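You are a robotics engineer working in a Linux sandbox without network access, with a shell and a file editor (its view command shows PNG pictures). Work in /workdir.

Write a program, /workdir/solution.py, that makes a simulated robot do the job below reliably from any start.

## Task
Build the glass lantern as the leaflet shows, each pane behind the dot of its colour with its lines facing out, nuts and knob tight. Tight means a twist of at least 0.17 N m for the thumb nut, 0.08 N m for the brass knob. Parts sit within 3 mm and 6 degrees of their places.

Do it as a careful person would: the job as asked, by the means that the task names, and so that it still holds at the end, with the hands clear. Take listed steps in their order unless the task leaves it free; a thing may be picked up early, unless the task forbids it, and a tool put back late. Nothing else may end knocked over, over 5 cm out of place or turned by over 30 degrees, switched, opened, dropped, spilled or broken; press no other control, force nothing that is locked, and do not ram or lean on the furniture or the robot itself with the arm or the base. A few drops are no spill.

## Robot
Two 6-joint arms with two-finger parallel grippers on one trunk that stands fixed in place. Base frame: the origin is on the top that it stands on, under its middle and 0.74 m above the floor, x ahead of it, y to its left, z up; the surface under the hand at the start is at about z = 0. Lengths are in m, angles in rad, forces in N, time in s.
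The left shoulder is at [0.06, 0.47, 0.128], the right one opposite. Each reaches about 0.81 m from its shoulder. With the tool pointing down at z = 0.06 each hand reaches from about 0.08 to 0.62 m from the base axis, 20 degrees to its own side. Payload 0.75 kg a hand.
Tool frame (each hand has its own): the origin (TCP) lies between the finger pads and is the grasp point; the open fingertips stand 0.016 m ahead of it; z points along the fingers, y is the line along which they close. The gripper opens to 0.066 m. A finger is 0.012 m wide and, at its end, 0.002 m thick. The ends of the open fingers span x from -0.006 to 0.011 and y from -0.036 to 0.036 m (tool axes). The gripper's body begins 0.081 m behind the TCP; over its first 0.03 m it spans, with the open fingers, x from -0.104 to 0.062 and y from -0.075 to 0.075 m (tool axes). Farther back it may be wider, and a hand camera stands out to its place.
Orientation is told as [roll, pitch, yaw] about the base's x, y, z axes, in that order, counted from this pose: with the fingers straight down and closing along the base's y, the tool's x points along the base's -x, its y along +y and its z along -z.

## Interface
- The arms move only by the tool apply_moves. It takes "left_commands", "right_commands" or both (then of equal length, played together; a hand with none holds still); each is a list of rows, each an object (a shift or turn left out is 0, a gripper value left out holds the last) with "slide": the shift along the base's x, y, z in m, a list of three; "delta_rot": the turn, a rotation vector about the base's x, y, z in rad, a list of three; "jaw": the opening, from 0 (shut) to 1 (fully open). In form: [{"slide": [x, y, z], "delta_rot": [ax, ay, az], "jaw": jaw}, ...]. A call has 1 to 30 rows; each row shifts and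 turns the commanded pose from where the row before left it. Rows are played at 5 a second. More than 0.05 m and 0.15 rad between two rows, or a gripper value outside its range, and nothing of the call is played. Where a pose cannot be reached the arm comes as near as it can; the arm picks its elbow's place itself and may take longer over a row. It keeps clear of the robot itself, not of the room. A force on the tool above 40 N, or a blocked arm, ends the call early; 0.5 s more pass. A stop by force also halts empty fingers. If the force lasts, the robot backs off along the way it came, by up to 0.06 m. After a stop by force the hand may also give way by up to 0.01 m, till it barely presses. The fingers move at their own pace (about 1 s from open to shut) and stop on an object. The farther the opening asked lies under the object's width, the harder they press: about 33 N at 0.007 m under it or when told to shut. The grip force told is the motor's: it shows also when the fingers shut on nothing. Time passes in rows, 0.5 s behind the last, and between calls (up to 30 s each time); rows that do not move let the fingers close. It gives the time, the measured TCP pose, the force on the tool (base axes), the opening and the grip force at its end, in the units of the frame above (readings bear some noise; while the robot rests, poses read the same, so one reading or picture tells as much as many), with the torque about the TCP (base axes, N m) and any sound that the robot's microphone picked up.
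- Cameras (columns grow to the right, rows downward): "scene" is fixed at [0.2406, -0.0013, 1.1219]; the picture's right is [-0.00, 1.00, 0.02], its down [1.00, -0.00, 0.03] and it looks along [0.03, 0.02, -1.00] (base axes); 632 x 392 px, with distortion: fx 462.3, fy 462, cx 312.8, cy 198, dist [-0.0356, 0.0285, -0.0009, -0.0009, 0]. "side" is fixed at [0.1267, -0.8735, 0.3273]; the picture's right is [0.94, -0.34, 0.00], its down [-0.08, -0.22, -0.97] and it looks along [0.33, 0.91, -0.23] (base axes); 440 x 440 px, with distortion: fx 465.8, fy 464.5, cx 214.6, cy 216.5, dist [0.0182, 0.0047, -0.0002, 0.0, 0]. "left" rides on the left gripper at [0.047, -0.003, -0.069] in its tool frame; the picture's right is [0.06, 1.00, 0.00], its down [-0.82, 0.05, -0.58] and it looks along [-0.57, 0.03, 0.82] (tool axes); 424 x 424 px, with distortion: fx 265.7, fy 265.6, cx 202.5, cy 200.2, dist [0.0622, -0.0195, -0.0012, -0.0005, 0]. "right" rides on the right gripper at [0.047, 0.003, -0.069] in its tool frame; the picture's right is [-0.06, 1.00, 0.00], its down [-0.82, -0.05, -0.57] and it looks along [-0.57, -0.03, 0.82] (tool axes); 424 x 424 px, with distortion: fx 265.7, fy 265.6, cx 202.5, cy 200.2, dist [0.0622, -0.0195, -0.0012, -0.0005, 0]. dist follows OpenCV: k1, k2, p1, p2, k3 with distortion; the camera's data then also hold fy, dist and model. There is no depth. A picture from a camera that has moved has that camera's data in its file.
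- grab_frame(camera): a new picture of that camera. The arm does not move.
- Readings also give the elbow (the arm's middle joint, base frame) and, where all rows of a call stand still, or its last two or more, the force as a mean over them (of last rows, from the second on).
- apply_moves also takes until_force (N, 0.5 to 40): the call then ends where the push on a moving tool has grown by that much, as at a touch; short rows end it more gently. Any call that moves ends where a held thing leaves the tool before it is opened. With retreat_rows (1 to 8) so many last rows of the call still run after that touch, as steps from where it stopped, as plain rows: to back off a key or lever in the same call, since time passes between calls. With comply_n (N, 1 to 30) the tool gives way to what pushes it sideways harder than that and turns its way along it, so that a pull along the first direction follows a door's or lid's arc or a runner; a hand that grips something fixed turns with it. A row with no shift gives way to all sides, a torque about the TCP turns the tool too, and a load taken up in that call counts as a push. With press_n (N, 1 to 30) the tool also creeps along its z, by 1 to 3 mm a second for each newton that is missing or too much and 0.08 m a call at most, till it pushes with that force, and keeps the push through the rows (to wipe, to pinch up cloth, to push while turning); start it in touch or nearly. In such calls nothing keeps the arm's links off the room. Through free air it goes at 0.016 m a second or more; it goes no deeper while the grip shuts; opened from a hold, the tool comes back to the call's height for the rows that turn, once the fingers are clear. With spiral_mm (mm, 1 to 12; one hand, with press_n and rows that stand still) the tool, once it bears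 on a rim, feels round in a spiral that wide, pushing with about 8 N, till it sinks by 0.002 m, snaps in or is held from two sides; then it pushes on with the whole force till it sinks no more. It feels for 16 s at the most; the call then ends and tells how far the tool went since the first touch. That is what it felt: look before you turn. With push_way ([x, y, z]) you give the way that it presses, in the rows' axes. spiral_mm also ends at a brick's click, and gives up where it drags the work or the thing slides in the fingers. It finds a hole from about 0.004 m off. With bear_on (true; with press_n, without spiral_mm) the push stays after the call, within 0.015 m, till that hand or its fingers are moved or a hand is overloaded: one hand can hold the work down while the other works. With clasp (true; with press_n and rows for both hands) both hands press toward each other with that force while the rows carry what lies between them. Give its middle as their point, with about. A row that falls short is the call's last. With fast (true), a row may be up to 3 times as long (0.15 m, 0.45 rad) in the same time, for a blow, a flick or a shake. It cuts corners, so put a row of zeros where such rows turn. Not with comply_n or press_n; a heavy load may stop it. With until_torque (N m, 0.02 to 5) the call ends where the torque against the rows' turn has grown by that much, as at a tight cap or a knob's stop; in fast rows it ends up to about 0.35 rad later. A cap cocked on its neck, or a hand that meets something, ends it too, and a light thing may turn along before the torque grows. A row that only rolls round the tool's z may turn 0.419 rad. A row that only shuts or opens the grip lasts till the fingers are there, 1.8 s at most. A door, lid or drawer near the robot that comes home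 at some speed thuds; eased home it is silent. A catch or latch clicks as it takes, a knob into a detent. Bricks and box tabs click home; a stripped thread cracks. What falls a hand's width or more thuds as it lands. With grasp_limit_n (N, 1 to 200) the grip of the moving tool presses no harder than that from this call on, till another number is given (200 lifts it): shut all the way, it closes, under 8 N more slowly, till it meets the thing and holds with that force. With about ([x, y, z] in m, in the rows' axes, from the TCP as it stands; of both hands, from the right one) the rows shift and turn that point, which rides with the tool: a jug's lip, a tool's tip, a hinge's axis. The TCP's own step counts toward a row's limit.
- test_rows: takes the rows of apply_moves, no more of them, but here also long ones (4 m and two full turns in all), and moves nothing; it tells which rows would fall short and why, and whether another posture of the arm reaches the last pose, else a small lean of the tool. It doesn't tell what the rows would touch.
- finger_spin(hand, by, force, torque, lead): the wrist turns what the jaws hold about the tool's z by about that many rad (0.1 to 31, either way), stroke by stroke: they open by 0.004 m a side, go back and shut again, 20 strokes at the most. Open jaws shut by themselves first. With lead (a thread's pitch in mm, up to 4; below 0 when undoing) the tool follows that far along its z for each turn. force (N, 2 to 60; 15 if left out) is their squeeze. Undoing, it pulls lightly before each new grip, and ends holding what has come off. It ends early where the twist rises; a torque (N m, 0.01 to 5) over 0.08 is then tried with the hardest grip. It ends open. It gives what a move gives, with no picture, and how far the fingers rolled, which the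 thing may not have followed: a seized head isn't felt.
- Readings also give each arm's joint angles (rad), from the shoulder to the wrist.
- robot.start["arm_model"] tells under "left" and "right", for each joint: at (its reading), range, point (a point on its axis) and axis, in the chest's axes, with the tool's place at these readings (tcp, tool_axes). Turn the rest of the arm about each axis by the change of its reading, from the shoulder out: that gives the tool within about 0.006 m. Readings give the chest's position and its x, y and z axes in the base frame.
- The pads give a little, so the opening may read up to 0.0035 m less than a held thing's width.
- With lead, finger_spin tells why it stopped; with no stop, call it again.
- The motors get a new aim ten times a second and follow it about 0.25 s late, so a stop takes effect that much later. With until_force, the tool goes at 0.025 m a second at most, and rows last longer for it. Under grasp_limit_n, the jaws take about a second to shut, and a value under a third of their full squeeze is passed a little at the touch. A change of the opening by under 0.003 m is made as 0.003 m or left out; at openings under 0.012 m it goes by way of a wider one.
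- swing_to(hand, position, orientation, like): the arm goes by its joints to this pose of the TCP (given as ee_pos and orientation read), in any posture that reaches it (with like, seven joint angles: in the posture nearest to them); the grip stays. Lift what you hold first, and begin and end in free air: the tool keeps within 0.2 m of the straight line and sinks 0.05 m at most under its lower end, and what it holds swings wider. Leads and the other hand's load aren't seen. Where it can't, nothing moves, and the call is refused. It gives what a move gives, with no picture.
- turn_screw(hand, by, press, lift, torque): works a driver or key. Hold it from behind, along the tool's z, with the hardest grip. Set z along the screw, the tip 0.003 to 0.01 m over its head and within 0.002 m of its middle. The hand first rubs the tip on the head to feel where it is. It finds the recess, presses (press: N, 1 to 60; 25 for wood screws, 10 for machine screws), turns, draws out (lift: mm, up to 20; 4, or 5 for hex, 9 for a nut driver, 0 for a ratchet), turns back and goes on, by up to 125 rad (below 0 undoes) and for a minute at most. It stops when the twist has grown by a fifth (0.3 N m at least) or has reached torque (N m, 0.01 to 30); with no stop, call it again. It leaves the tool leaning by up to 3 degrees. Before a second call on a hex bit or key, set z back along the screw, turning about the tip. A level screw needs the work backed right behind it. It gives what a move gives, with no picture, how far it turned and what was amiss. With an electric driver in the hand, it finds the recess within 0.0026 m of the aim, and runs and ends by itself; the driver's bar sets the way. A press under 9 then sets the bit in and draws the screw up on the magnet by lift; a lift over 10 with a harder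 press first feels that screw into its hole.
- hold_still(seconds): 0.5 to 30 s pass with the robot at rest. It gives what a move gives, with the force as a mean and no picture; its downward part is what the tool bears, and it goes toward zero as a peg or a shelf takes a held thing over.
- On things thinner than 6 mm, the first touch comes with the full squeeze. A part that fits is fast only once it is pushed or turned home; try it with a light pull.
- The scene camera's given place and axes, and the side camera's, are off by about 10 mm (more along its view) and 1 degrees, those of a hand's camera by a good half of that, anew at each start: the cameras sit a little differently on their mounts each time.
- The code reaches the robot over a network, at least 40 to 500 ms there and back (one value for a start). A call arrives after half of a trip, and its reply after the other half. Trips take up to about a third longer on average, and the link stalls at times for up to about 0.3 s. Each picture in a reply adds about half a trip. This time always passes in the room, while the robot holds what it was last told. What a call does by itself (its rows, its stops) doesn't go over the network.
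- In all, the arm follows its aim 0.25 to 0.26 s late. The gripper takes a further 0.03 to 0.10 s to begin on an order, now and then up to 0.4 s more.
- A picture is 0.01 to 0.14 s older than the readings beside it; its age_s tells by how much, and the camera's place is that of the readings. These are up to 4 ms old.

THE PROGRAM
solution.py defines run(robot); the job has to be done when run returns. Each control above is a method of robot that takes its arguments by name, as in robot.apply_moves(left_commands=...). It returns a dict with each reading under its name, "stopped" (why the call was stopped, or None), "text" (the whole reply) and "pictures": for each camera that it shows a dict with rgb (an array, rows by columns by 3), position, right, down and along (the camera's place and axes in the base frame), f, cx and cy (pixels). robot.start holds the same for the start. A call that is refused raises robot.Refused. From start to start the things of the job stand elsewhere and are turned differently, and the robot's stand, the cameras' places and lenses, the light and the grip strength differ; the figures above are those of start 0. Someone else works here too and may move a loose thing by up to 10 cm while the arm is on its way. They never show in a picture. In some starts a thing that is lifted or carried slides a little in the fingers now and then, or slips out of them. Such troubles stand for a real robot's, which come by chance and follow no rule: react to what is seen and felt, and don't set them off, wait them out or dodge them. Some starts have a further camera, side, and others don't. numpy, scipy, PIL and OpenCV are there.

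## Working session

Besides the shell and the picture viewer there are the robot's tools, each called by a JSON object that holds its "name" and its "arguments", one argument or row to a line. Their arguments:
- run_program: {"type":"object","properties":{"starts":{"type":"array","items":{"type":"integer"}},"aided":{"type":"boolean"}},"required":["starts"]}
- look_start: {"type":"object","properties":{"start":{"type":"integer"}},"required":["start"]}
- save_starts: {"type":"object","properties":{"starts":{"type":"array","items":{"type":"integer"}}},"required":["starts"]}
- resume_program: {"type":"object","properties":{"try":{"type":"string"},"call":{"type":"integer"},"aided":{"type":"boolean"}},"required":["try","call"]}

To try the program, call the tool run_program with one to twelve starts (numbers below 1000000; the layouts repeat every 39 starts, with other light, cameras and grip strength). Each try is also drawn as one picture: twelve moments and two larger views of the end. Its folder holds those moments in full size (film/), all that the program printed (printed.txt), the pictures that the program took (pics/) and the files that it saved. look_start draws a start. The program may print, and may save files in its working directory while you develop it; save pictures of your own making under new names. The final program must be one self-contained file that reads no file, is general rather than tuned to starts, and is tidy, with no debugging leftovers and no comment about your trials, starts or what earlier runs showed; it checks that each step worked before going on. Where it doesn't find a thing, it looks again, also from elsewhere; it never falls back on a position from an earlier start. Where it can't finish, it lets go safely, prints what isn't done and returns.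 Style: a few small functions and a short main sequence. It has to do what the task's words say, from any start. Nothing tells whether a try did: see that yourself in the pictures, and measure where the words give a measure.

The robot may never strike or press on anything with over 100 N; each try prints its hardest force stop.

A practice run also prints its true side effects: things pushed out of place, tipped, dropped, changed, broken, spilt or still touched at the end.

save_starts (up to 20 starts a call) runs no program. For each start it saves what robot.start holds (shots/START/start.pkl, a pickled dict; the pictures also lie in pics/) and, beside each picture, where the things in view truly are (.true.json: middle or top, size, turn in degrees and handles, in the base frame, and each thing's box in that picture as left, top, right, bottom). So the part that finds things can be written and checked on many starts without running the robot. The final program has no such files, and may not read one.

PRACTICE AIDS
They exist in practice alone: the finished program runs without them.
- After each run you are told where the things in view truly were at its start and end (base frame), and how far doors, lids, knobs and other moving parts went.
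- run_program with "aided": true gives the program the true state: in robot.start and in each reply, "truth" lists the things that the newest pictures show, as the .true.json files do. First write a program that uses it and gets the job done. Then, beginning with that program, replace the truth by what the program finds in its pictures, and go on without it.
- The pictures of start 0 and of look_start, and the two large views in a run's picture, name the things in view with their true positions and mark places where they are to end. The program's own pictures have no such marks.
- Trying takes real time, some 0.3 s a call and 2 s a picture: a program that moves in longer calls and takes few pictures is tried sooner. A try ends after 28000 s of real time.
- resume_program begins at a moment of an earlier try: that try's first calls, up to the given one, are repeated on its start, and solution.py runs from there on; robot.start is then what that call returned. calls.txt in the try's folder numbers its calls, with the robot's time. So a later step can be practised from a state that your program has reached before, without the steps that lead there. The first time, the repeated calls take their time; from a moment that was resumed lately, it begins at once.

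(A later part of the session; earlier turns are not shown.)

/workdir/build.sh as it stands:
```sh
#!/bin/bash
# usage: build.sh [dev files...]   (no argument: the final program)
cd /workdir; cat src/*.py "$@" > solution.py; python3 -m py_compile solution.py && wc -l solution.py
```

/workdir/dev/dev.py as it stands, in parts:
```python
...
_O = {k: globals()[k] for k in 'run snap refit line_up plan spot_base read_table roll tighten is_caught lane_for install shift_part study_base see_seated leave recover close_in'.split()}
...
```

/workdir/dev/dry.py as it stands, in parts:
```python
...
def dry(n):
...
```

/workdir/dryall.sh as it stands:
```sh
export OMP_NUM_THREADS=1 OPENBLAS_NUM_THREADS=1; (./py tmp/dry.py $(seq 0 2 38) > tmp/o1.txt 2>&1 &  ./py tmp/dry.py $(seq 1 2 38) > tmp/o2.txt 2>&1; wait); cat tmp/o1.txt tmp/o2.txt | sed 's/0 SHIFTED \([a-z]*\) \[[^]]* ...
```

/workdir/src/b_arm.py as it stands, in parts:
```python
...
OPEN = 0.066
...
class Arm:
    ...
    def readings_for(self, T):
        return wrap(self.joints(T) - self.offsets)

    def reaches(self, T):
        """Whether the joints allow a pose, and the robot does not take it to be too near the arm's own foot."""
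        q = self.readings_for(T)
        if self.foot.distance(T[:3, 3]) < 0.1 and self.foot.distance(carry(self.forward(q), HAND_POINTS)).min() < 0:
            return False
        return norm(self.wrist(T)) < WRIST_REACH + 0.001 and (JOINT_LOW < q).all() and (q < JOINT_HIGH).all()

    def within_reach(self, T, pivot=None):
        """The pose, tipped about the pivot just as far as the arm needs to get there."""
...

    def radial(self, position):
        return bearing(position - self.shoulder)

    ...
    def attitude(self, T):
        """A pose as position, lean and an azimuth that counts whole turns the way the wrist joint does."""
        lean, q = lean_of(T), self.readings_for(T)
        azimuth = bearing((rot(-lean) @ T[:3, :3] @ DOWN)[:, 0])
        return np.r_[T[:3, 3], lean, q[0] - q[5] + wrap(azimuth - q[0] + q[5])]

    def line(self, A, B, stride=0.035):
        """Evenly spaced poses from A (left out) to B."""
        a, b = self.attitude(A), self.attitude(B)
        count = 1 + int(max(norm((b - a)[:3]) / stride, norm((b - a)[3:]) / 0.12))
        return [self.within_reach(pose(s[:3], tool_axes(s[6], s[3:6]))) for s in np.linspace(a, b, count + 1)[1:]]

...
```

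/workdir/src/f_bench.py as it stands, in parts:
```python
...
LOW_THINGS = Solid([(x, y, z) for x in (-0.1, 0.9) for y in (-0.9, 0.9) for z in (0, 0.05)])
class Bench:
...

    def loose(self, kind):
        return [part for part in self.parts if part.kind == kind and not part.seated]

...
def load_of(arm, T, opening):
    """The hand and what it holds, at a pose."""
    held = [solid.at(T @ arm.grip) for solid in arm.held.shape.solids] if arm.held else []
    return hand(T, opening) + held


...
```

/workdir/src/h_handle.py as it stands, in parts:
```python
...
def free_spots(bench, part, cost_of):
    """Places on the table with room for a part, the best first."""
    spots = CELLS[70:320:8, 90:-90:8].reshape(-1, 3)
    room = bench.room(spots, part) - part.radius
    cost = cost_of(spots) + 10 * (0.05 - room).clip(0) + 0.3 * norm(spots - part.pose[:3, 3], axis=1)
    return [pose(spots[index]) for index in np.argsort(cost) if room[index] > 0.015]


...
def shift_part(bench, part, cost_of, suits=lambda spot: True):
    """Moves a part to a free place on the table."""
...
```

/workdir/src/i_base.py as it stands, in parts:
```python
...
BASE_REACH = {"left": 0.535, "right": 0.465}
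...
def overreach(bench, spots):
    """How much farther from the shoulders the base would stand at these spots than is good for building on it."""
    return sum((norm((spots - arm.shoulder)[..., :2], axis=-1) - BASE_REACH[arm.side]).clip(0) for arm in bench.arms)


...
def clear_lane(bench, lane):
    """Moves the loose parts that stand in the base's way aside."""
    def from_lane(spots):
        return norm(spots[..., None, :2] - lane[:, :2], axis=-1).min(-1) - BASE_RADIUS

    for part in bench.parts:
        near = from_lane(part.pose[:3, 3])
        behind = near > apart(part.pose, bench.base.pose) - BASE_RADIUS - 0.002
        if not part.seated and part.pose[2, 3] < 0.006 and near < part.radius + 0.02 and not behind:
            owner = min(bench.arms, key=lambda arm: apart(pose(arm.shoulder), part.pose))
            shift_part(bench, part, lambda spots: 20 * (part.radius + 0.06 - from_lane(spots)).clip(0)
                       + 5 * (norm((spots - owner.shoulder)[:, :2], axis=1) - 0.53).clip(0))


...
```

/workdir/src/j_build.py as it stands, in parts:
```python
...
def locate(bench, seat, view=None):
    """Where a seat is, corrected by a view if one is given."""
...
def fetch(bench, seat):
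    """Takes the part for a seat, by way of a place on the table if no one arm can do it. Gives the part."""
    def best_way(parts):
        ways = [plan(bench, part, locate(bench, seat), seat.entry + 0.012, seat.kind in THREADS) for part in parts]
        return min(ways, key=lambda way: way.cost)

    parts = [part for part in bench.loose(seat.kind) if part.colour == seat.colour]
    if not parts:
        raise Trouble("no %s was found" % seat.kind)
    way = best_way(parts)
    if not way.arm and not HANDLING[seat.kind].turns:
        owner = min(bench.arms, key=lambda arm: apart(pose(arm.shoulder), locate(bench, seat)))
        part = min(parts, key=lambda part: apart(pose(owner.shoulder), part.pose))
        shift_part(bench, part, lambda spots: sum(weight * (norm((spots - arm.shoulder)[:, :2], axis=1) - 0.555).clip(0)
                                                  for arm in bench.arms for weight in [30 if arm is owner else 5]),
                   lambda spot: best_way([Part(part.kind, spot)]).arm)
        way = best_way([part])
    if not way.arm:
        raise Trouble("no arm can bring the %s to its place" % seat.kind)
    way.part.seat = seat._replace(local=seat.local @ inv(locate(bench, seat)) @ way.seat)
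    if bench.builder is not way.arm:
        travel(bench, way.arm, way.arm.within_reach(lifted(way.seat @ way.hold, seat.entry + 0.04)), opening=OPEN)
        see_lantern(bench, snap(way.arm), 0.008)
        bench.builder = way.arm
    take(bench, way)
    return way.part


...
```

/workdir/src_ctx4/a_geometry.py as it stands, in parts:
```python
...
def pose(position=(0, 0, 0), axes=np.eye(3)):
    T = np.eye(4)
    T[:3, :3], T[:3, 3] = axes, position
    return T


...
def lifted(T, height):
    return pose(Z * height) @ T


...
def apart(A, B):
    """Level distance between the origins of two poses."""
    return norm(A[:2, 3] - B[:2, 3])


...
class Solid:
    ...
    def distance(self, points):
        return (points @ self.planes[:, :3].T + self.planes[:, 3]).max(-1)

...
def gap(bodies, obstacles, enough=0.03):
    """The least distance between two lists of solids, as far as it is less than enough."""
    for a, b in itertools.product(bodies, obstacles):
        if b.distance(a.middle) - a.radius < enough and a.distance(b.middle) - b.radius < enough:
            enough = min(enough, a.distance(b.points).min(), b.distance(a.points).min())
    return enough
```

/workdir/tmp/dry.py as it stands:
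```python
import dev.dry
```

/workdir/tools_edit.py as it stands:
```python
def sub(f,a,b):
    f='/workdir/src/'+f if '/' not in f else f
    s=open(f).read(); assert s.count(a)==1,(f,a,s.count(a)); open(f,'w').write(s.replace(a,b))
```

```bash
cd /workdir && cat > tmp/a.py <<'E'
import sys; sys.argv=sys.argv[:1]
from dev.dry import *
r0=s.route
def route(bench,arm,goal):
    try: return r0(bench,arm,goal)
    except Trouble:
        print('START',arm.attitude(arm.tcp).round(2),'GOAL',arm.attitude(goal).round(2),arm.held and arm.held.kind,file=sys.stderr)
        obstacles=bench.obstacles(arm.held)+[LOW_THINGS]
        for h in (.1,.23):
            c=[arm.within_reach(lifted(T, max(0, h - T[2, 3]))) for T in (arm.tcp, goal)]
            print([(round(gap(load_of(arm,T,OPEN),obstacles)*1e3) if arm.reaches(T) else tuple(arm.readings_for(T)[[1,2,4,5]].round(2))) for T in arm.line(*c)],file=sys.stderr)
        raise
s.route=route
for n in (11,33):
    with contextlib.redirect_stdout(io.StringIO()): dry(n)
E
./py tmp/a.py 2>&1 | sed 's/np.float64//g'
```

```text
START [ 0.64 -0.21  0.08 -0.   -0.36  0.    3.14] GOAL [ 0.11  0.07  0.07 -0.18 -0.31  0.    2.62] knob
[26, 26, 26, 26, 26, 23, 12, 15, -4, -11, -9, -11, -12, -11, -11, -6, 15, 13]
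[30, 30, 30, 30, 30, 30, 30, 30, 30, 30, 30, 30, 29, 30, 26, -1, -15, -17]
START [ 0.16 -0.15  0.09  0.18 -0.31  0.    3.67] GOAL [ 0.11  0.07  0.07 -0.18 -0.31  0.    2.62] knob
[6, -2, -4, -3, -8, -20, -19, -10, -3, 13]
[30, 30, 30, 22, 0, -23, -23, -23, -25, -17]
```

```bash
cd /workdir && cat > tmp/e.py <<'E'
from tools_edit import sub
sub('j_build.py','''        owner = min(bench.arms, key=lambda arm: apart(pose(arm.shoulder), locate(bench, seat)))
        part = min(parts, key=lambda part: apart(pose(owner.shoulder), part.pose))
        shift_part(bench, part, lambda spots: sum(weight * (norm((spots - arm.shoulder)[:, :2], axis=1) - 0.555).clip(0)
                                                  for arm in bench.arms for weight in [30 if arm is owner else 5]),
''','''        owner = bench.nearer_arm(locate(bench, seat))
        part = min(parts, key=lambda part: owner.span(part.pose[:3, 3]))
        mover = bench.nearer_arm(part.pose)
        shift_part(bench, part, lambda spots: 30 * (owner.span(spots) - 0.555).clip(0) + 5 * (mover.span(spots) - 0.555).clip(0),
''')
sub('b_arm.py','''    def radial(self, position):''','''    def span(self, points):
        """The level distance from the shoulder."""
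        return norm((points - self.shoulder)[..., :2], axis=-1)

    def radial(self, position):''')
sub('f_bench.py','''    def loose(self, kind):''','''    def nearer_arm(self, T):
        return min(self.arms, key=lambda arm: arm.span(T[:3, 3]))

    def loose(self, kind):''')
sub('i_base.py','''(norm((spots - arm.shoulder)[..., :2], axis=-1) - BASE_REACH''','''(arm.span(spots) - BASE_REACH''')
sub('i_base.py','''min(bench.arms, key=lambda arm: apart(pose(arm.shoulder), part.pose))''','''bench.nearer_arm(part.pose)''')
sub('i_base.py','''(norm((spots - owner.shoulder)[:, :2], axis=1) - 0.53)''','''(owner.span(spots) - 0.53)''')
sub('h_handle.py','''    cost = cost_of(spots) + 10 * (0.05 - room).clip(0) + 0.3''','''    headroom = np.min([solid.distance(spots + 0.11 * Z) for solid in bench.obstacles(part)], axis=0)
    cost = cost_of(spots) + 10 * (0.05 - room).clip(0) + 3 * (0.12 - headroom).clip(0) + 0.3''')
E
./py tmp/e.py; ./build.sh dev/hooks.py dev/dev.py;  timeout 570 bash dryall.sh; grep -h SHIFTED tmp/dry*.txt | grep nut | head -12
```

```text
1895 solution.py
0 12s nut calls 746;2 16s nut nut calls 767;4 18s cup knob calls 795;6 16s cup candle knob nut nut calls 846;8 14s nut calls 752;10 16s nut calls 752;12 16s nut knob calls 789;14 15s candle nut nut calls 785;16 16s cup nut knob calls 818;18 15s cup nut knob calls 788;20 12s knob nut calls 770;22 15s nut calls 747;24 14s nut calls 752;26 14s candle nut knob calls 776;28 14s cup nut calls 763;30 13s cup nut calls 773;32 14s nut knob calls 774;34 17s cup nut calls 793;36 16s nut calls 769;38 15s nut knob calls 783;1 14s nut nut calls 763;3 14s nut nut calls 766;5 17s candle nut calls 782;7 13s nut calls 673;9 17s candle nut calls 812;11 12s nut knob calls 755;13 14s knob nut nut calls 781;15 14s nut nut knob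 calls 783;17 13s nut nut calls 755;19 15s nut knob calls 682;21 15s nut nut knob calls 768;23 16s nut nut knob calls 778;25 17s candle nut nut knob calls 828;27 15s nut calls 768;29 15s cup nut calls 784;31 13s nut calls 743;33 17s cup nut nut knob calls 816;35 14s nut calls 743;37 13s nut knob calls 763;
0 SHIFTED nut [0.272 0.216] [0.11  0.084]
0 SHIFTED nut [0.243 0.225] [0.11  0.068]
0 SHIFTED nut [0.248 0.355] [0.11  0.068]
0 SHIFTED nut [0.204 0.309] [0.35  0.004]
0 SHIFTED nut [0.242 0.214] [0.11  0.068]
0 SHIFTED nut [0.184 0.324] [0.35  0.004]
0 SHIFTED nut [0.177 0.197] [0.11  0.084]
0 SHIFTED nut [0.161 0.326] [0.11  0.084]
0 SHIFTED nut [0.199 0.208] [0.11  0.084]
0 SHIFTED nut [0.164 0.334] [0.11  0.084]
0 SHIFTED nut [0.189 0.167] [0.11  0.068]
0 SHIFTED nut [0.193 0.297] [0.11  0.068]
```

```bash
cd /workdir && cat > tmp/lenient.py <<'E'


def leave(bench, arm, part):
    try: _O['leave'](bench, arm, part)
    except Trouble as t:
        print('LEAVE-FAIL', t); part.seated = True; part.pose = locate(bench, part.seat)
E
./build.sh dev/hooks.py dev/dev.py tmp/lenient.py
```

```text
1901 solution.py
```

{"name": "run_program", "arguments": {
  "starts": [43,66,75,76,56,67,80,48]
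}}

```text
start 43: the program ran to its end; ended at 1784 s after 948 calls; force stops 0; side effects: none; picture: runs/026_start43/film.png
truly, at the start (base frame, m): slate lantern base middle [0.395, 0.058, 0.072], turned -108.0 degrees; grooved post middle [0.212, 0.364, 0.067], turned 5.0 degrees; grooved post middle [0.218, 0.3, 0.067], turned 5.0 degrees; grooved post middle [0.223, 0.235, 0.067], turned 5.0 degrees; grooved post middle [0.272, 0.37, 0.067], turned 5.0 degrees; grooved post middle [0.277, 0.305, 0.067], turned 5.0 degrees; grooved post middle [0.283, 0.24, 0.067], turned 5.0 degrees; red pane middle [0.178, -0.236, 0.062], turned 160.0 degrees; orange pane middle [0.219, -0.124, 0.062], turned 160.0 degrees; yellow pane middle [0.151, -0.311, 0.062], turned 160.0 degrees; green pane middle [0.206, -0.161, 0.062], turned 160.0 degrees; blue pane middle [0.164, -0.274, 0.062], turned 160.0 degrees; purple pane middle [0.192, -0.199, 0.062], turned 160.0 degrees; glass candle cup middle [0.165, 0.074, 0.016], turned 27.0 degrees; votive candle middle [0.449, -0.302, 0.025], turned 121.0 degrees; top ring middle [0.531, 0.431, 0.02], turned -86.0 degrees
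truly, at the end (base frame, m): slate lantern base middle [0.181, 0.011, 0.072], turned -105.0 degrees; grooved post middle [0.112, -0.008, 0.073], turned -167.0 degrees; grooved post middle [0.162, -0.059, 0.073], turned -104.0 degrees; grooved post middle [0.13, 0.061, 0.073], turned 135.0 degrees; grooved post middle [0.232, -0.041, 0.073], turned -45.0 degrees; grooved post middle [0.251, 0.03, 0.073], turned 16.0 degrees; grooved post middle [0.2, 0.08, 0.073], turned 75.0 degrees; red pane middle [0.121, 0.027, 0.075], turned -105.0 degrees; orange pane middle [0.137, -0.033, 0.075], turned -45.0 degrees; yellow pane middle [0.196, -0.049, 0.075], turned 15.0 degrees; green pane middle [0.242, -0.004, 0.075], turned 75.0 degrees; blue pane middle [0.225, 0.054, 0.075], turned 136.0 degrees; purple pane middle [0.164, 0.07, 0.075], turned 15.0 degrees; glass candle cup middle [0.182, 0.011, 0.036], turned -2.0 degrees; votive candle middle [0.182, 0.011, 0.05], turned -164.0 degrees; top ring middle [0.18, 0.011, 0.13], turned -105.0 degrees
0.85 n56 -0.2 0.0 0.1 0.0 -0.0 0.0
  865 fit seated/close_in nut 0.11 n64 -0.1 0.0 1.8 -0.0 -0.0 -0.0
  867 fit lantern/close_in ring 0.82 n54 0.3 -0.0 0.4 0.0 -0.0 -0.0
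  867 fit seated/close_in nut 0.08 n64 0.3 -0.1 -0.4 -0.0 0.0 0.0
  868 grip nut opening 0.0000 off 0.5 0.4 -0.2 h 11.7
Trouble: the fingers missed the nut
868 RECOVER
938 STOCK complete 9s cap(454,-162,1) nut(142,368,12) nut(165,236,13) knob(562,-201,0)
938 ---- thumb nut 1
  942 fit lantern/fasten ring 0.87 n64 -0.1 0.1 -0.5 0.0 -0.0 0.0
  942 fit seated/fasten nut 0.10 n64 -0.7 0.2 -1.5 -0.0 -0.0 -0.0
  944 fit lantern/close_in ring 0.81 n54 0.1 0.1 0.2 0.0 -0.0 -0.0
  944 fit seated/close_in nut 0.12 n64 -0.3 0.1 0.7 -0.0 0.0 0.0
  946 fit lantern/close_in ring 0.83 n53 -0.3 -0.1 0.1 0.0 -0.0 -0.0
  946 fit seated/close_in nut 0.10 n64 0.0 -0.0 0.4 0.0 0.0 0.0
  947 grip nut opening 0.0000 off 0.3 0.7 0.8 h 11.3
Trouble: the fingers missed the nut
Not done: thumb nut 1, thumb nut 2, thumb nut 3, cap, knob
948 END

start 66: the program ran to its end; ended at 1101 s after 573 calls; force stops 4, the hardest at 44 N; side effects: none; picture: runs/026_start66/film.png
truly, at the start (base frame, m): slate lantern base middle [0.281, 0.059, 0.072], turned -51.0 degrees; grooved post middle [0.245, 0.397, 0.067], turned -4.0 degrees; grooved post middle [0.24, 0.332, 0.067], turned -4.0 degrees; grooved post middle [0.235, 0.268, 0.067], turned -4.0 degrees; grooved post middle [0.305, 0.393, 0.067], turned -4.0 degrees; grooved post middle [0.3, 0.328, 0.067], turned -4.0 degrees; grooved post middle [0.295, 0.263, 0.067], turned -4.0 degrees; red pane middle [0.19, -0.241, 0.062], turned -179.0 degrees; orange pane middle [0.188, -0.121, 0.062], turned -179.0 degrees; yellow pane middle [0.192, -0.321, 0.062], turned -179.0 degrees; green pane middle [0.188, -0.161, 0.062], turned -179.0 degrees; blue pane middle [0.191, -0.281, 0.062], turned -179.0 degrees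; purple pane middle [0.189, -0.201, 0.062], turned -179.0 degrees; glass candle cup middle [0.519, -0.246, 0.016], turned 67.0 degrees; votive candle middle [0.327, -0.184, 0.025], turned 123.0 degrees; top ring middle [0.46, 0.448, 0.02], turned -86.0 degrees
truly, at the end (base frame, m): slate lantern base middle [0.165, 0.006, 0.072], turned -18.0 degrees; grooved post middle [0.219, 0.053, 0.073], turned 40.0 degrees; grooved post middle [0.234, -0.016, 0.073], turned -18.0 degrees; grooved post middle [0.149, 0.076, 0.073], turned 106.0 degrees; grooved post middle [0.097, 0.029, 0.073], turned 158.0 degrees; grooved post middle [0.18, -0.064, 0.073], turned -78.0 degrees; grooved post middle [0.112, -0.042, 0.073], turned -138.0 degrees; red pane middle [0.19, -0.242, 0.062], turned -179.0 degrees; orange pane middle [0.187, -0.122, 0.062], turned -179.0 degrees; yellow pane middle [0.226, 0.019, 0.075], turned 102.0 degrees; green pane middle [0.185, 0.064, 0.075], turned 161.0 degrees; blue pane middle [0.4, 0.044, 0.029], turned 50.0 degrees; purple pane middle [0.189, -0.202, 0.062], turned -179.0 degrees; glass candle cup middle [0.165, 0.007, 0.036], turned 93.0 degrees; votive candle middle [0.164, 0.006, 0.05], turned 164.0 degrees; top ring middle [0.46, 0.448, 0.02], turned -86.0 degrees
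.2 0.1 -0.2 0.1 0.0
  560 fit lantern/line_up base 0.44 n23 -0.2 -0.1 -0.1 -0.0 0.0 0.1
  562 fit held/line_up pane 0.76 n45 -0.3 -0.3 0.0 -0.2 0.2 -0.0
  562 fit lantern/line_up base 0.44 n21 -0.5 -0.3 -0.1 -0.0 0.0 0.1
  562 LINED probe [0. 0.] off [-0.81  0.18  1.38] turn 0.2 tilt [-0.5  0.4] [ 1.4 30.3  8.4]
  564 fit held/height_held pane 0.76 n44 -0.1 -0.2 0.1 -0.2 0.1 -0.0
  [565] STOP apply_moves stopped in row 17 (right hand): the force on the tool passed its limit at 41 N (the readings are from after the stop); the commanded pose is now the measured one
Trouble: stopped in row 17 (right hand): the force on the tool passed its limit at 41 N (the readings are from after the stop); the commanded pose is now the measured one
Not done: blue pane, purple pane, red pane, orange pane, top ring, thumb nut 1, thumb nut 2, thumb nut 3, cap, knob
  567 fit held/set_down pane 0.71 n45 -0.9 0.5 0.8 0.2 0.5 -0.1
  572 fit standing/set_down pane 0.62 n64 -0.1 0.4 0.5 -0.0 -0.0 -1.3
573 END

start 75: the program ran to its end; ended at 3150 s after 1487 calls; force stops 1, the hardest at 40 N; side effects: none; picture: runs/026_start75/film.png
truly, at the start (base frame, m): slate lantern base middle [0.3, 0.05, 0.072], turned -90.0 degrees; grooved post middle [0.251, 0.42, 0.067], turned -7.0 degrees; grooved post middle [0.243, 0.356, 0.067], turned -7.0 degrees; grooved post middle [0.235, 0.291, 0.067], turned -7.0 degrees; grooved post middle [0.311, 0.413, 0.067], turned -7.0 degrees; grooved post middle [0.303, 0.349, 0.067], turned -7.0 degrees; grooved post middle [0.295, 0.284, 0.067], turned -7.0 degrees; red pane middle [0.166, -0.233, 0.062], turned 158.0 degrees; orange pane middle [0.212, -0.122, 0.062], turned 158.0 degrees; yellow pane middle [0.136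, -0.307, 0.062], turned 158.0 degrees; green pane middle [0.197, -0.159, 0.062], turned 158.0 degrees; blue pane middle [0.151, -0.27, 0.062], turned 158.0 degrees; purple pane middle [0.182, -0.196, 0.062], turned 158.0 degrees; glass candle cup middle [0.412, -0.31, 0.016], turned -90.0 degrees; votive candle middle [0.402, -0.107, 0.025], turned -44.0 degrees; top ring middle [0.568, 0.36, 0.02], turned -70.0 degrees
truly, at the end (base frame, m): slate lantern base middle [0.191, -0.018, 0.072], turned -99.0 degrees; grooved post middle [0.135, 0.027, 0.073], turned 143.0 degrees; grooved post middle [0.202, 0.053, 0.073], turned 84.0 degrees; grooved post middle [0.124, -0.044, 0.073], turned -158.0 degrees; grooved post middle [0.259, 0.008, 0.073], turned 20.0 degrees; grooved post middle [0.247, -0.063, 0.073], turned -39.0 degrees; grooved post middle [0.18, -0.089, 0.073], turned -99.0 degrees; red pane middle [0.13, -0.007, 0.075], turned -100.0 degrees; orange pane middle [0.152, -0.066, 0.075], turned -39.0 degrees; green pane middle [0.253, -0.028, 0.075], turned 81.0 degrees; blue pane middle [0.232, 0.03, 0.075], turned 141.0 degrees; purple pane middle [0.169, 0.04, 0.075], turned -160.0 degrees; glass candle cup middle [0.19, -0.017, 0.036], turned -39.0 degrees; votive candle middle [0.189, -0.016, 0.05], turned 21.0 degrees; top ring middle [0.192, -0.018, 0.13], turned -159.0 degrees; copper cowl middle [0.503, -0.326, 0.023], turned -52.0 degrees
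ern/line_up ring 0.24 n56 -0.3 0.3 -0.6 0.0 0.0 -0.2
  1468 fit held/line_up nut 0.84 n34 -0.2 -0.2 -0.3 0.1 -0.1 0.0
  1468 fit lantern/line_up ring 0.23 n57 -0.1 -0.3 -0.4 -0.0 -0.0 0.2
  1468 LINED probe [ 0.7 -0.7] off [ 1.07 -1.56  4.17] turn 0.0 tilt [-0.2  0. ] [1.4 2.  5.7]
  1471 roll 5.40 did 5.39 moved [-0.2 -2.7 -3.6] torque 0.04 [-0.3 -1.3 -0.9] 0.0224
  1473 fit held/is_caught nut 1.00 n27 -0.1 0.1 0.7 -0.4 -0.1 0.0
  1473 fit lantern/is_caught ring 0.22 n36 -0.1 1.0 0.1 0.0 0.0 -0.0
  1475 fit held/is_caught nut 0.94 n34 0.0 0.3 0.4 0.1 -0.0 -0.0
  1475 fit lantern/is_caught ring 0.19 n39 0.0 -0.1 -0.1 0.0 0.0 -0.0
  1475 CAUGHT False [2.5 5.  2.9]
  1477 roll -5.40 did -5.39 moved [ 0.2 -1.  -0.5] torque 0.00 [ 1.4  2.7 -0.5] 0.0224
Trouble: the thumb nut 2 does not take its thread
Not done: thumb nut 2, thumb nut 3, cap, knob
  1481 fit held/set_down nut 0.92 n34 -0.2 -0.3 -2.2 2.8 -2.4 -0.0
  1486 fit standing/set_down nut 0.88 n64 -0.4 1.0 -1.8 0.0 0.0 0.0
1487 END

start 76: the program ran to its end; ended at 2125 s after 1093 calls; force stops 0; side effects: none; picture: runs/026_start76/film.png
truly, at the start (base frame, m): slate lantern base middle [0.307, -0.063, 0.072], turned -175.0 degrees; grooved post middle [0.258, 0.313, 0.067], turned 18.0 degrees; grooved post middle [0.278, 0.251, 0.067], turned 18.0 degrees; grooved post middle [0.297, 0.189, 0.067], turned 18.0 degrees; grooved post middle [0.315, 0.331, 0.067], turned 18.0 degrees; grooved post middle [0.335, 0.269, 0.067], turned 18.0 degrees; grooved post middle [0.354, 0.208, 0.067], turned 18.0 degrees; red pane middle [0.271, -0.325, 0.062], turned 143.0 degrees; orange pane middle [0.343, -0.228, 0.062], turned 143.0 degrees; yellow pane middle [0.224, -0.389, 0.062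], turned 143.0 degrees; green pane middle [0.319, -0.261, 0.062], turned 143.0 degrees; blue pane middle [0.247, -0.357, 0.062], turned 143.0 degrees; purple pane middle [0.295, -0.293, 0.062], turned 143.0 degrees; glass candle cup middle [0.192, -0.513, 0.016], turned -148.0 degrees; votive candle middle [0.627, -0.364, 0.025], turned -161.0 degrees; top ring middle [0.524, 0.285, 0.02], turned -108.0 degrees
truly, at the end (base frame, m): slate lantern base middle [0.226, -0.038, 0.072], turned 168.0 degrees; grooved post middle [0.296, -0.053, 0.073], turned -11.0 degrees; grooved post middle [0.249, -0.107, 0.073], turned -71.0 degrees; grooved post middle [0.178, -0.092, 0.073], turned -131.0 degrees; grooved post middle [0.274, 0.015, 0.073], turned 47.0 degrees; grooved post middle [0.156, -0.024, 0.073], turned 168.0 degrees; grooved post middle [0.204, 0.03, 0.073], turned 106.0 degrees; red pane middle [0.238, 0.022, 0.075], turned 168.0 degrees; orange pane middle [0.179, 0.003, 0.075], turned -132.0 degrees; yellow pane middle [0.167, -0.058, 0.075], turned -71.0 degrees; green pane middle [0.213, -0.099, 0.075], turned -12.0 degrees; blue pane middle [0.273, -0.079, 0.075], turned 49.0 degrees; purple pane middle [0.285, -0.019, 0.075], turned 108.0 degrees; glass candle cup middle [0.225, -0.037, 0.036], turned 5.0 degrees; votive candle middle [0.226, -0.037, 0.05], turned 68.0 degrees; top ring middle [0.227, -0.038, 0.13], turned 168.0 degrees
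4.5]
  874 roll -5.40 did -5.40 moved [ 0.2 -0.3  0.7] torque -0.02 [ 1.7  3.8 -0.3] 0.0225
  876 fit held/line_up nut 0.79 n35 0.4 0.3 -1.1 0.3 -0.4 0.0
  876 fit lantern/line_up ring 0.97 n32 -0.3 0.1 -0.2 0.0 -0.0 -0.0
  878 fit held/line_up nut 0.77 n35 -0.4 -0.4 -5.3 0.0 0.1 -0.0
  878 fit lantern/line_up ring 0.99 n42 -0.0 -0.1 0.2 0.0 -0.0 0.0
  [879] STOP apply_moves stopped in row 5 (right hand): the held thing left the tool; the commanded pose is now the measured one
Trouble: stopped in row 5 (right hand): the held thing left the tool; the commanded pose is now the measured one
879 RECOVER
951 STOCK {'nut': -1} 6s cap(570,-459,-1) knob(491,-373,-1)
951 ---- thumb nut 3
Trouble: no nut was found
951 RECOVER
1021 STOCK {'nut': -1} 6s cap(571,-459,-1) knob(492,-373,-2)
1021 ---- thumb nut 3
Trouble: no nut was found
1021 RECOVER
1091 STOCK {'nut': -1} 6s cap(570,-459,-1) knob(492,-373,-1)
1091 ---- thumb nut 3
Trouble: no nut was found
Not done: thumb nut 3, cap, knob
1093 END

start 56: the program ran to its end; ended at 1529 s after 890 calls; force stops 0; side effects: none; picture: runs/026_start56/film.png
truly, at the start (base frame, m): slate lantern base middle [0.22, 0.024, 0.072], turned 94.0 degrees; grooved post middle [0.234, 0.322, 0.067], turned 4.0 degrees; grooved post middle [0.239, 0.258, 0.067], turned 4.0 degrees; grooved post middle [0.244, 0.193, 0.067], turned 4.0 degrees; grooved post middle [0.294, 0.327, 0.067], turned 4.0 degrees; grooved post middle [0.299, 0.262, 0.067], turned 4.0 degrees; grooved post middle [0.304, 0.197, 0.067], turned 4.0 degrees; red pane middle [0.319, -0.28, 0.062], turned -178.0 degrees; orange pane middle [0.313, -0.16, 0.062], turned -178.0 degrees; yellow pane middle [0.322, -0.36, 0.062], turned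 -178.0 degrees; green pane middle [0.315, -0.2, 0.062], turned -178.0 degrees; blue pane middle [0.32, -0.32, 0.062], turned -178.0 degrees; purple pane middle [0.317, -0.24, 0.062], turned -178.0 degrees; glass candle cup middle [0.427, -0.031, 0.016], turned -135.0 degrees; votive candle middle [0.135, -0.341, 0.025], turned -17.0 degrees; top ring middle [0.477, 0.429, 0.02], turned -96.0 degrees
truly, at the end (base frame, m): slate lantern base middle [0.219, -0.03, 0.072], turned 80.0 degrees; grooved post middle [0.287, -0.004, 0.073], turned 22.0 degrees; grooved post middle [0.164, 0.017, 0.073], turned 141.0 degrees; grooved post middle [0.207, -0.1, 0.073], turned -101.0 degrees; grooved post middle [0.231, 0.042, 0.073], turned 80.0 degrees; grooved post middle [0.152, -0.054, 0.073], turned -160.0 degrees; grooved post middle [0.258, -0.02, 0.038], turned -144.0 degrees; red pane middle [0.283, -0.044, 0.099], turned 84.0 degrees; orange pane middle [0.259, 0.019, 0.075], turned 140.0 degrees; yellow pane middle [0.197, 0.029, 0.075], turned -159.0 degrees; green pane middle [0.158, -0.019, 0.075], turned -100.0 degrees; blue pane middle [0.18, -0.077, 0.075], turned -39.0 degrees; purple pane middle [0.242, -0.088, 0.075], turned 20.0 degrees; glass candle cup middle [0.219, -0.029, 0.036], turned -158.0 degrees; votive candle middle [0.219, -0.029, 0.05], turned -11.0 degrees; top ring middle [0.212, -0.017, 0.143], turned -147.0 degrees
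.0 0.0 -0.0 0.0 -0.0
  675 LINED probe [-1.  0.] off [-1.75 -0.02  3.18] turn -0.2 tilt [ 0.2 -0.4] [  2.7 -12.    4.5]
  677 fit held/height_held ring 0.52 n73 2.5 3.9 -1.1 -3.0 0.5 1.5
  [678] STOP apply_moves stopped in row 5 (left hand): the held thing left the tool; the commanded pose is now the measured one
Trouble: stopped in row 5 (left hand): the held thing left the tool; the commanded pose is now the measured one
678 RECOVER
748 STOCK {'ring': -1} 12s cap(552,-333,1) nut(196,189,13) nut(176,314,14) nut(192,259,14) knob(523,-242,1)
748 ---- top ring
Trouble: no ring was found
748 RECOVER
818 STOCK {'ring': -1} 14s cap(551,-333,1) nut(176,314,14) nut(196,189,14) nut(192,259,14) knob(523,-242,0)
818 ---- top ring
Trouble: no ring was found
818 RECOVER
888 STOCK {'ring': -1} 11s cap(551,-333,1) nut(176,314,14) nut(196,189,13) nut(191,259,14) knob(523,-242,1)
888 ---- top ring
Trouble: no ring was found
Not done: top ring, thumb nut 1, thumb nut 2, thumb nut 3, cap, knob
890 END

start 67: the program ran to its end; ended at 1500 s after 801 calls; force stops 1, the hardest at 40 N; side effects: none; picture: runs/026_start67/film.png
truly, at the start (base frame, m): slate lantern base middle [0.371, -0.05, 0.072], turned 176.0 degrees; grooved post middle [0.26, 0.289, 0.067], turned -2.0 degrees; grooved post middle [0.258, 0.224, 0.067], turned -2.0 degrees; grooved post middle [0.256, 0.159, 0.067], turned -2.0 degrees; grooved post middle [0.32, 0.287, 0.067], turned -2.0 degrees; grooved post middle [0.318, 0.222, 0.067], turned -2.0 degrees; grooved post middle [0.316, 0.157, 0.067], turned -2.0 degrees; red pane middle [0.4, -0.33, 0.062], turned -171.0 degrees; orange pane middle [0.381, -0.211, 0.062], turned -171.0 degrees; yellow pane middle [0.412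, -0.409, 0.062], turned -171.0 degrees; green pane middle [0.387, -0.251, 0.062], turned -171.0 degrees; blue pane middle [0.406, -0.369, 0.062], turned -171.0 degrees; purple pane middle [0.393, -0.29, 0.062], turned -171.0 degrees; glass candle cup middle [0.211, -0.115, 0.016], turned 117.0 degrees; votive candle middle [0.509, -0.229, 0.025], turned 50.0 degrees; top ring middle [0.562, 0.3, 0.02], turned -65.0 degrees
truly, at the end (base frame, m): slate lantern base middle [0.219, -0.038, 0.072], turned 171.0 degrees; grooved post middle [0.245, -0.105, 0.073], turned -66.0 degrees; grooved post middle [0.173, -0.094, 0.073], turned -131.0 degrees; grooved post middle [0.149, -0.026, 0.073], turned 166.0 degrees; grooved post middle [0.29, -0.05, 0.073], turned -9.0 degrees; grooved post middle [0.266, 0.017, 0.073], turned 47.0 degrees; grooved post middle [0.194, 0.03, 0.073], turned 111.0 degrees; red pane middle [0.23, 0.024, 0.075], turned 171.0 degrees; orange pane middle [0.172, 0.002, 0.075], turned -129.0 degrees; yellow pane middle [0.161, -0.059, 0.075], turned -69.0 degrees; green pane middle [0.21, -0.108, 0.046], turned 174.0 degrees; blue pane middle [0.406, -0.37, 0.062], turned -171.0 degrees; purple pane middle [0.393, -0.291, 0.062], turned -171.0 degrees; glass candle cup middle [0.219, -0.038, 0.036], turned 169.0 degrees; votive candle middle [0.22, -0.037, 0.05], turned 88.0 degrees; top ring middle [0.562, 0.3, 0.02], turned -65.0 degrees
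s stopped in row 19 (right hand): the force on the tool passed its limit at 40 N (the readings are from after the stop); the commanded pose is now the measured one
Trouble: stopped in row 19 (right hand): the force on the tool passed its limit at 40 N (the readings are from after the stop); the commanded pose is now the measured one
588 RECOVER
659 STOCK {'pane': -1} 15s ring(566,299,14) cap(605,-361,0) nut(110,132,0) nut(206,226,13) nut(207,286,14) knob(504,-406,0)
659 ---- green pane
Trouble: no pane was found
659 RECOVER
729 STOCK {'pane': -1} 17s ring(566,299,14) cap(605,-361,0) nut(110,132,0) nut(206,226,14) nut(207,286,13) knob(504,-406,-1)
729 ---- green pane
Trouble: no pane was found
729 RECOVER
799 STOCK {'pane': -1} 18s ring(567,299,13) cap(605,-361,0) nut(109,132,0) nut(206,226,13) nut(207,286,14) knob(504,-406,-1)
799 ---- green pane
Trouble: no pane was found
Not done: green pane, blue pane, purple pane, top ring, thumb nut 1, thumb nut 2, thumb nut 3, cap, knob
801 END

start 80: the program ran to its end; ended at 1467 s after 804 calls; force stops 4, the hardest at 40 N; side effects: none; picture: runs/026_start80/film.png
truly, at the start (base frame, m): slate lantern base middle [0.374, 0.027, 0.072], turned 104.0 degrees; grooved post middle [0.268, 0.34, 0.067], turned 9.0 degrees; grooved post middle [0.277, 0.276, 0.067], turned 9.0 degrees; grooved post middle [0.287, 0.212, 0.067], turned 9.0 degrees; grooved post middle [0.327, 0.35, 0.067], turned 9.0 degrees; grooved post middle [0.337, 0.285, 0.067], turned 9.0 degrees; grooved post middle [0.346, 0.221, 0.067], turned 9.0 degrees; red pane middle [0.302, -0.329, 0.062], turned 163.0 degrees; orange pane middle [0.338, -0.214, 0.062], turned 163.0 degrees; yellow pane middle [0.279, -0.405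, 0.062], turned 163.0 degrees; green pane middle [0.326, -0.253, 0.062], turned 163.0 degrees; blue pane middle [0.291, -0.367, 0.062], turned 163.0 degrees; purple pane middle [0.314, -0.291, 0.062], turned 163.0 degrees; glass candle cup middle [0.172, -0.188, 0.016], turned 38.0 degrees; votive candle middle [0.452, -0.258, 0.025], turned -65.0 degrees; top ring middle [0.528, 0.345, 0.02], turned -108.0 degrees
truly, at the end (base frame, m): slate lantern base middle [0.235, -0.04, 0.072], turned 78.0 degrees; grooved post middle [0.219, -0.111, 0.073], turned -107.0 degrees; grooved post middle [0.182, 0.008, 0.073], turned 137.0 degrees; grooved post middle [0.251, 0.03, 0.073], turned 77.0 degrees; grooved post middle [0.288, -0.089, 0.073], turned -41.0 degrees; grooved post middle [0.167, -0.063, 0.073], turned -160.0 degrees; grooved post middle [0.304, -0.019, 0.073], turned 16.0 degrees; red pane middle [0.296, -0.055, 0.075], turned 78.0 degrees; orange pane middle [0.278, 0.005, 0.075], turned 138.0 degrees; yellow pane middle [0.218, 0.02, 0.075], turned -162.0 degrees; green pane middle [0.174, -0.028, 0.075], turned -102.0 degrees; blue pane middle [0.194, -0.086, 0.075], turned -43.0 degrees; purple pane middle [0.204, -0.253, 0.029], turned -71.0 degrees; glass candle cup middle [0.236, -0.041, 0.036], turned -33.0 degrees; votive candle middle [0.235, -0.041, 0.05], turned -32.0 degrees; top ring middle [0.528, 0.345, 0.02], turned -108.0 degrees
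 0.0
  721 fit lantern/line_up base 0.00 n0 0.0 0.0 0.0 -0.0 -0.0 0.0
  721 LINED probe [0. 0.] off [-0.54 -0.1   3.18] turn 0.2 tilt [ 0.2 -0.1] [0.8 1.9 4.4]
  723 fit held/height_held pane 0.73 n11 0.0 0.0 0.0 0.0 0.0 0.0
  [724] STOP apply_moves stopped in row 16 (right hand): the force on the tool passed its limit at 40 N (the readings are from after the stop); the commanded pose is now the measured one
Trouble: stopped in row 16 (right hand): the force on the tool passed its limit at 40 N (the readings are from after the stop); the commanded pose is now the measured one
Not done: purple pane, top ring, thumb nut 1, thumb nut 2, thumb nut 3, cap, knob
  726 fit held/set_down pane 0.75 n10 -7.8 -1.7 -1.9 -1.1 3.3 -0.1
  731 fit standing/set_down pane 0.37 n46 0.1 -4.2 -2.5 0.0 -0.0 0.8
Trouble: the pane did not stay where it was set down
731 RECOVER
802 STOCK {'pane': -1} 12s ring(525,350,15) cap(480,-446,1) nut(204,276,14) nut(202,347,14) nut(230,211,13) knob(502,-317,2)
804 END

start 48: the program ran to its end; ended at 2096 s after 1053 calls; force stops 1, the hardest at 40 N; side effects: none; picture: runs/026_start48/film.png
truly, at the start (base frame, m): slate lantern base middle [0.376, 0.042, 0.072], turned -110.0 degrees; grooved post middle [0.276, 0.39, 0.067], turned -2.0 degrees; grooved post middle [0.274, 0.325, 0.067], turned -2.0 degrees; grooved post middle [0.272, 0.26, 0.067], turned -2.0 degrees; grooved post middle [0.336, 0.388, 0.067], turned -2.0 degrees; grooved post middle [0.334, 0.323, 0.067], turned -2.0 degrees; grooved post middle [0.332, 0.258, 0.067], turned -2.0 degrees; red pane middle [0.259, -0.266, 0.062], turned -146.0 degrees; orange pane middle [0.192, -0.167, 0.062], turned -146.0 degrees; yellow pane middle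 [0.304, -0.332, 0.062], turned -146.0 degrees; green pane middle [0.214, -0.2, 0.062], turned -146.0 degrees; blue pane middle [0.281, -0.299, 0.062], turned -146.0 degrees; purple pane middle [0.237, -0.233, 0.062], turned -146.0 degrees; glass candle cup middle [0.58, -0.225, 0.016], turned 72.0 degrees; votive candle middle [0.185, 0.017, 0.025], turned -47.0 degrees; top ring middle [0.554, 0.394, 0.02], turned -100.0 degrees
truly, at the end (base frame, m): slate lantern base middle [0.138, -0.025, 0.072], turned -107.0 degrees; grooved post middle [0.186, -0.079, 0.073], turned -47.0 degrees; grooved post middle [0.068, -0.042, 0.073], turned -166.0 degrees; grooved post middle [0.16, 0.043, 0.073], turned 71.0 degrees; grooved post middle [0.208, -0.01, 0.073], turned 12.0 degrees; grooved post middle [0.116, -0.095, 0.073], turned -108.0 degrees; grooved post middle [0.089, 0.027, 0.073], turned 133.0 degrees; red pane middle [0.078, -0.007, 0.075], turned 73.0 degrees; orange pane middle [0.091, -0.068, 0.075], turned -48.0 degrees; yellow pane middle [0.15, -0.087, 0.075], turned -167.0 degrees; green pane middle [0.196, -0.045, 0.075], turned -107.0 degrees; blue pane middle [0.183, 0.016, 0.075], turned -48.0 degrees; purple pane middle [0.124, 0.035, 0.075], turned -168.0 degrees; glass candle cup middle [0.138, -0.025, 0.036], turned 39.0 degrees; votive candle middle [0.138, -0.026, 0.05], turned -50.0 degrees; top ring middle [0.137, -0.025, 0.13], turned -167.0 degrees
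he held thing left the tool; the commanded pose is now the measured one
  1028 roll 3.60 did 2.62 moved [-6.9 -7.3  0.5] torque -0.02 [ 0.9 -8.5  5.6] 0.0
  1029 roll 0.00 did 0.00 moved [ 0.1  0.1 -0.1] torque 0.03 [ 1.1 -4.5 11.2] 0.0
  1041 TIGHT False turned 0.303 torque 0.11 [-0.5 -6.6 10.7]
  1045 fit lantern/close_in ring 0.06 n52 0.7 0.3 0.2 0.0 0.0 -0.0
  1045 fit seated/close_in nut 0.04 n27 0.1 -0.0 -0.1 -0.0 0.0 0.0
  1047 fit lantern/close_in ring 0.04 n46 -0.1 0.1 0.0 -0.0 0.0 0.0
  1047 fit seated/close_in nut 0.05 n23 -0.1 0.0 -0.6 0.0 -0.0 -0.0
  1049 fit lantern/close_in ring 0.04 n46 0.4 -0.2 -0.1 0.0 -0.0 -0.0
  1049 fit seated/close_in nut 0.03 n22 0.0 -0.0 0.1 -0.0 0.0 -0.0
  1051 fit lantern/close_in ring 0.05 n46 -0.4 0.3 0.1 0.0 0.0 0.0
  1051 fit seated/close_in nut 0.01 n22 -0.0 0.0 -0.3 0.0 -0.0 -0.0
  1052 grip nut opening 0.0000 off 3.8 0.9 -1.7 h -4.5
Trouble: the fingers missed the nut
Not done: thumb nut 1, thumb nut 2, thumb nut 3, cap, knob
1053 END
```

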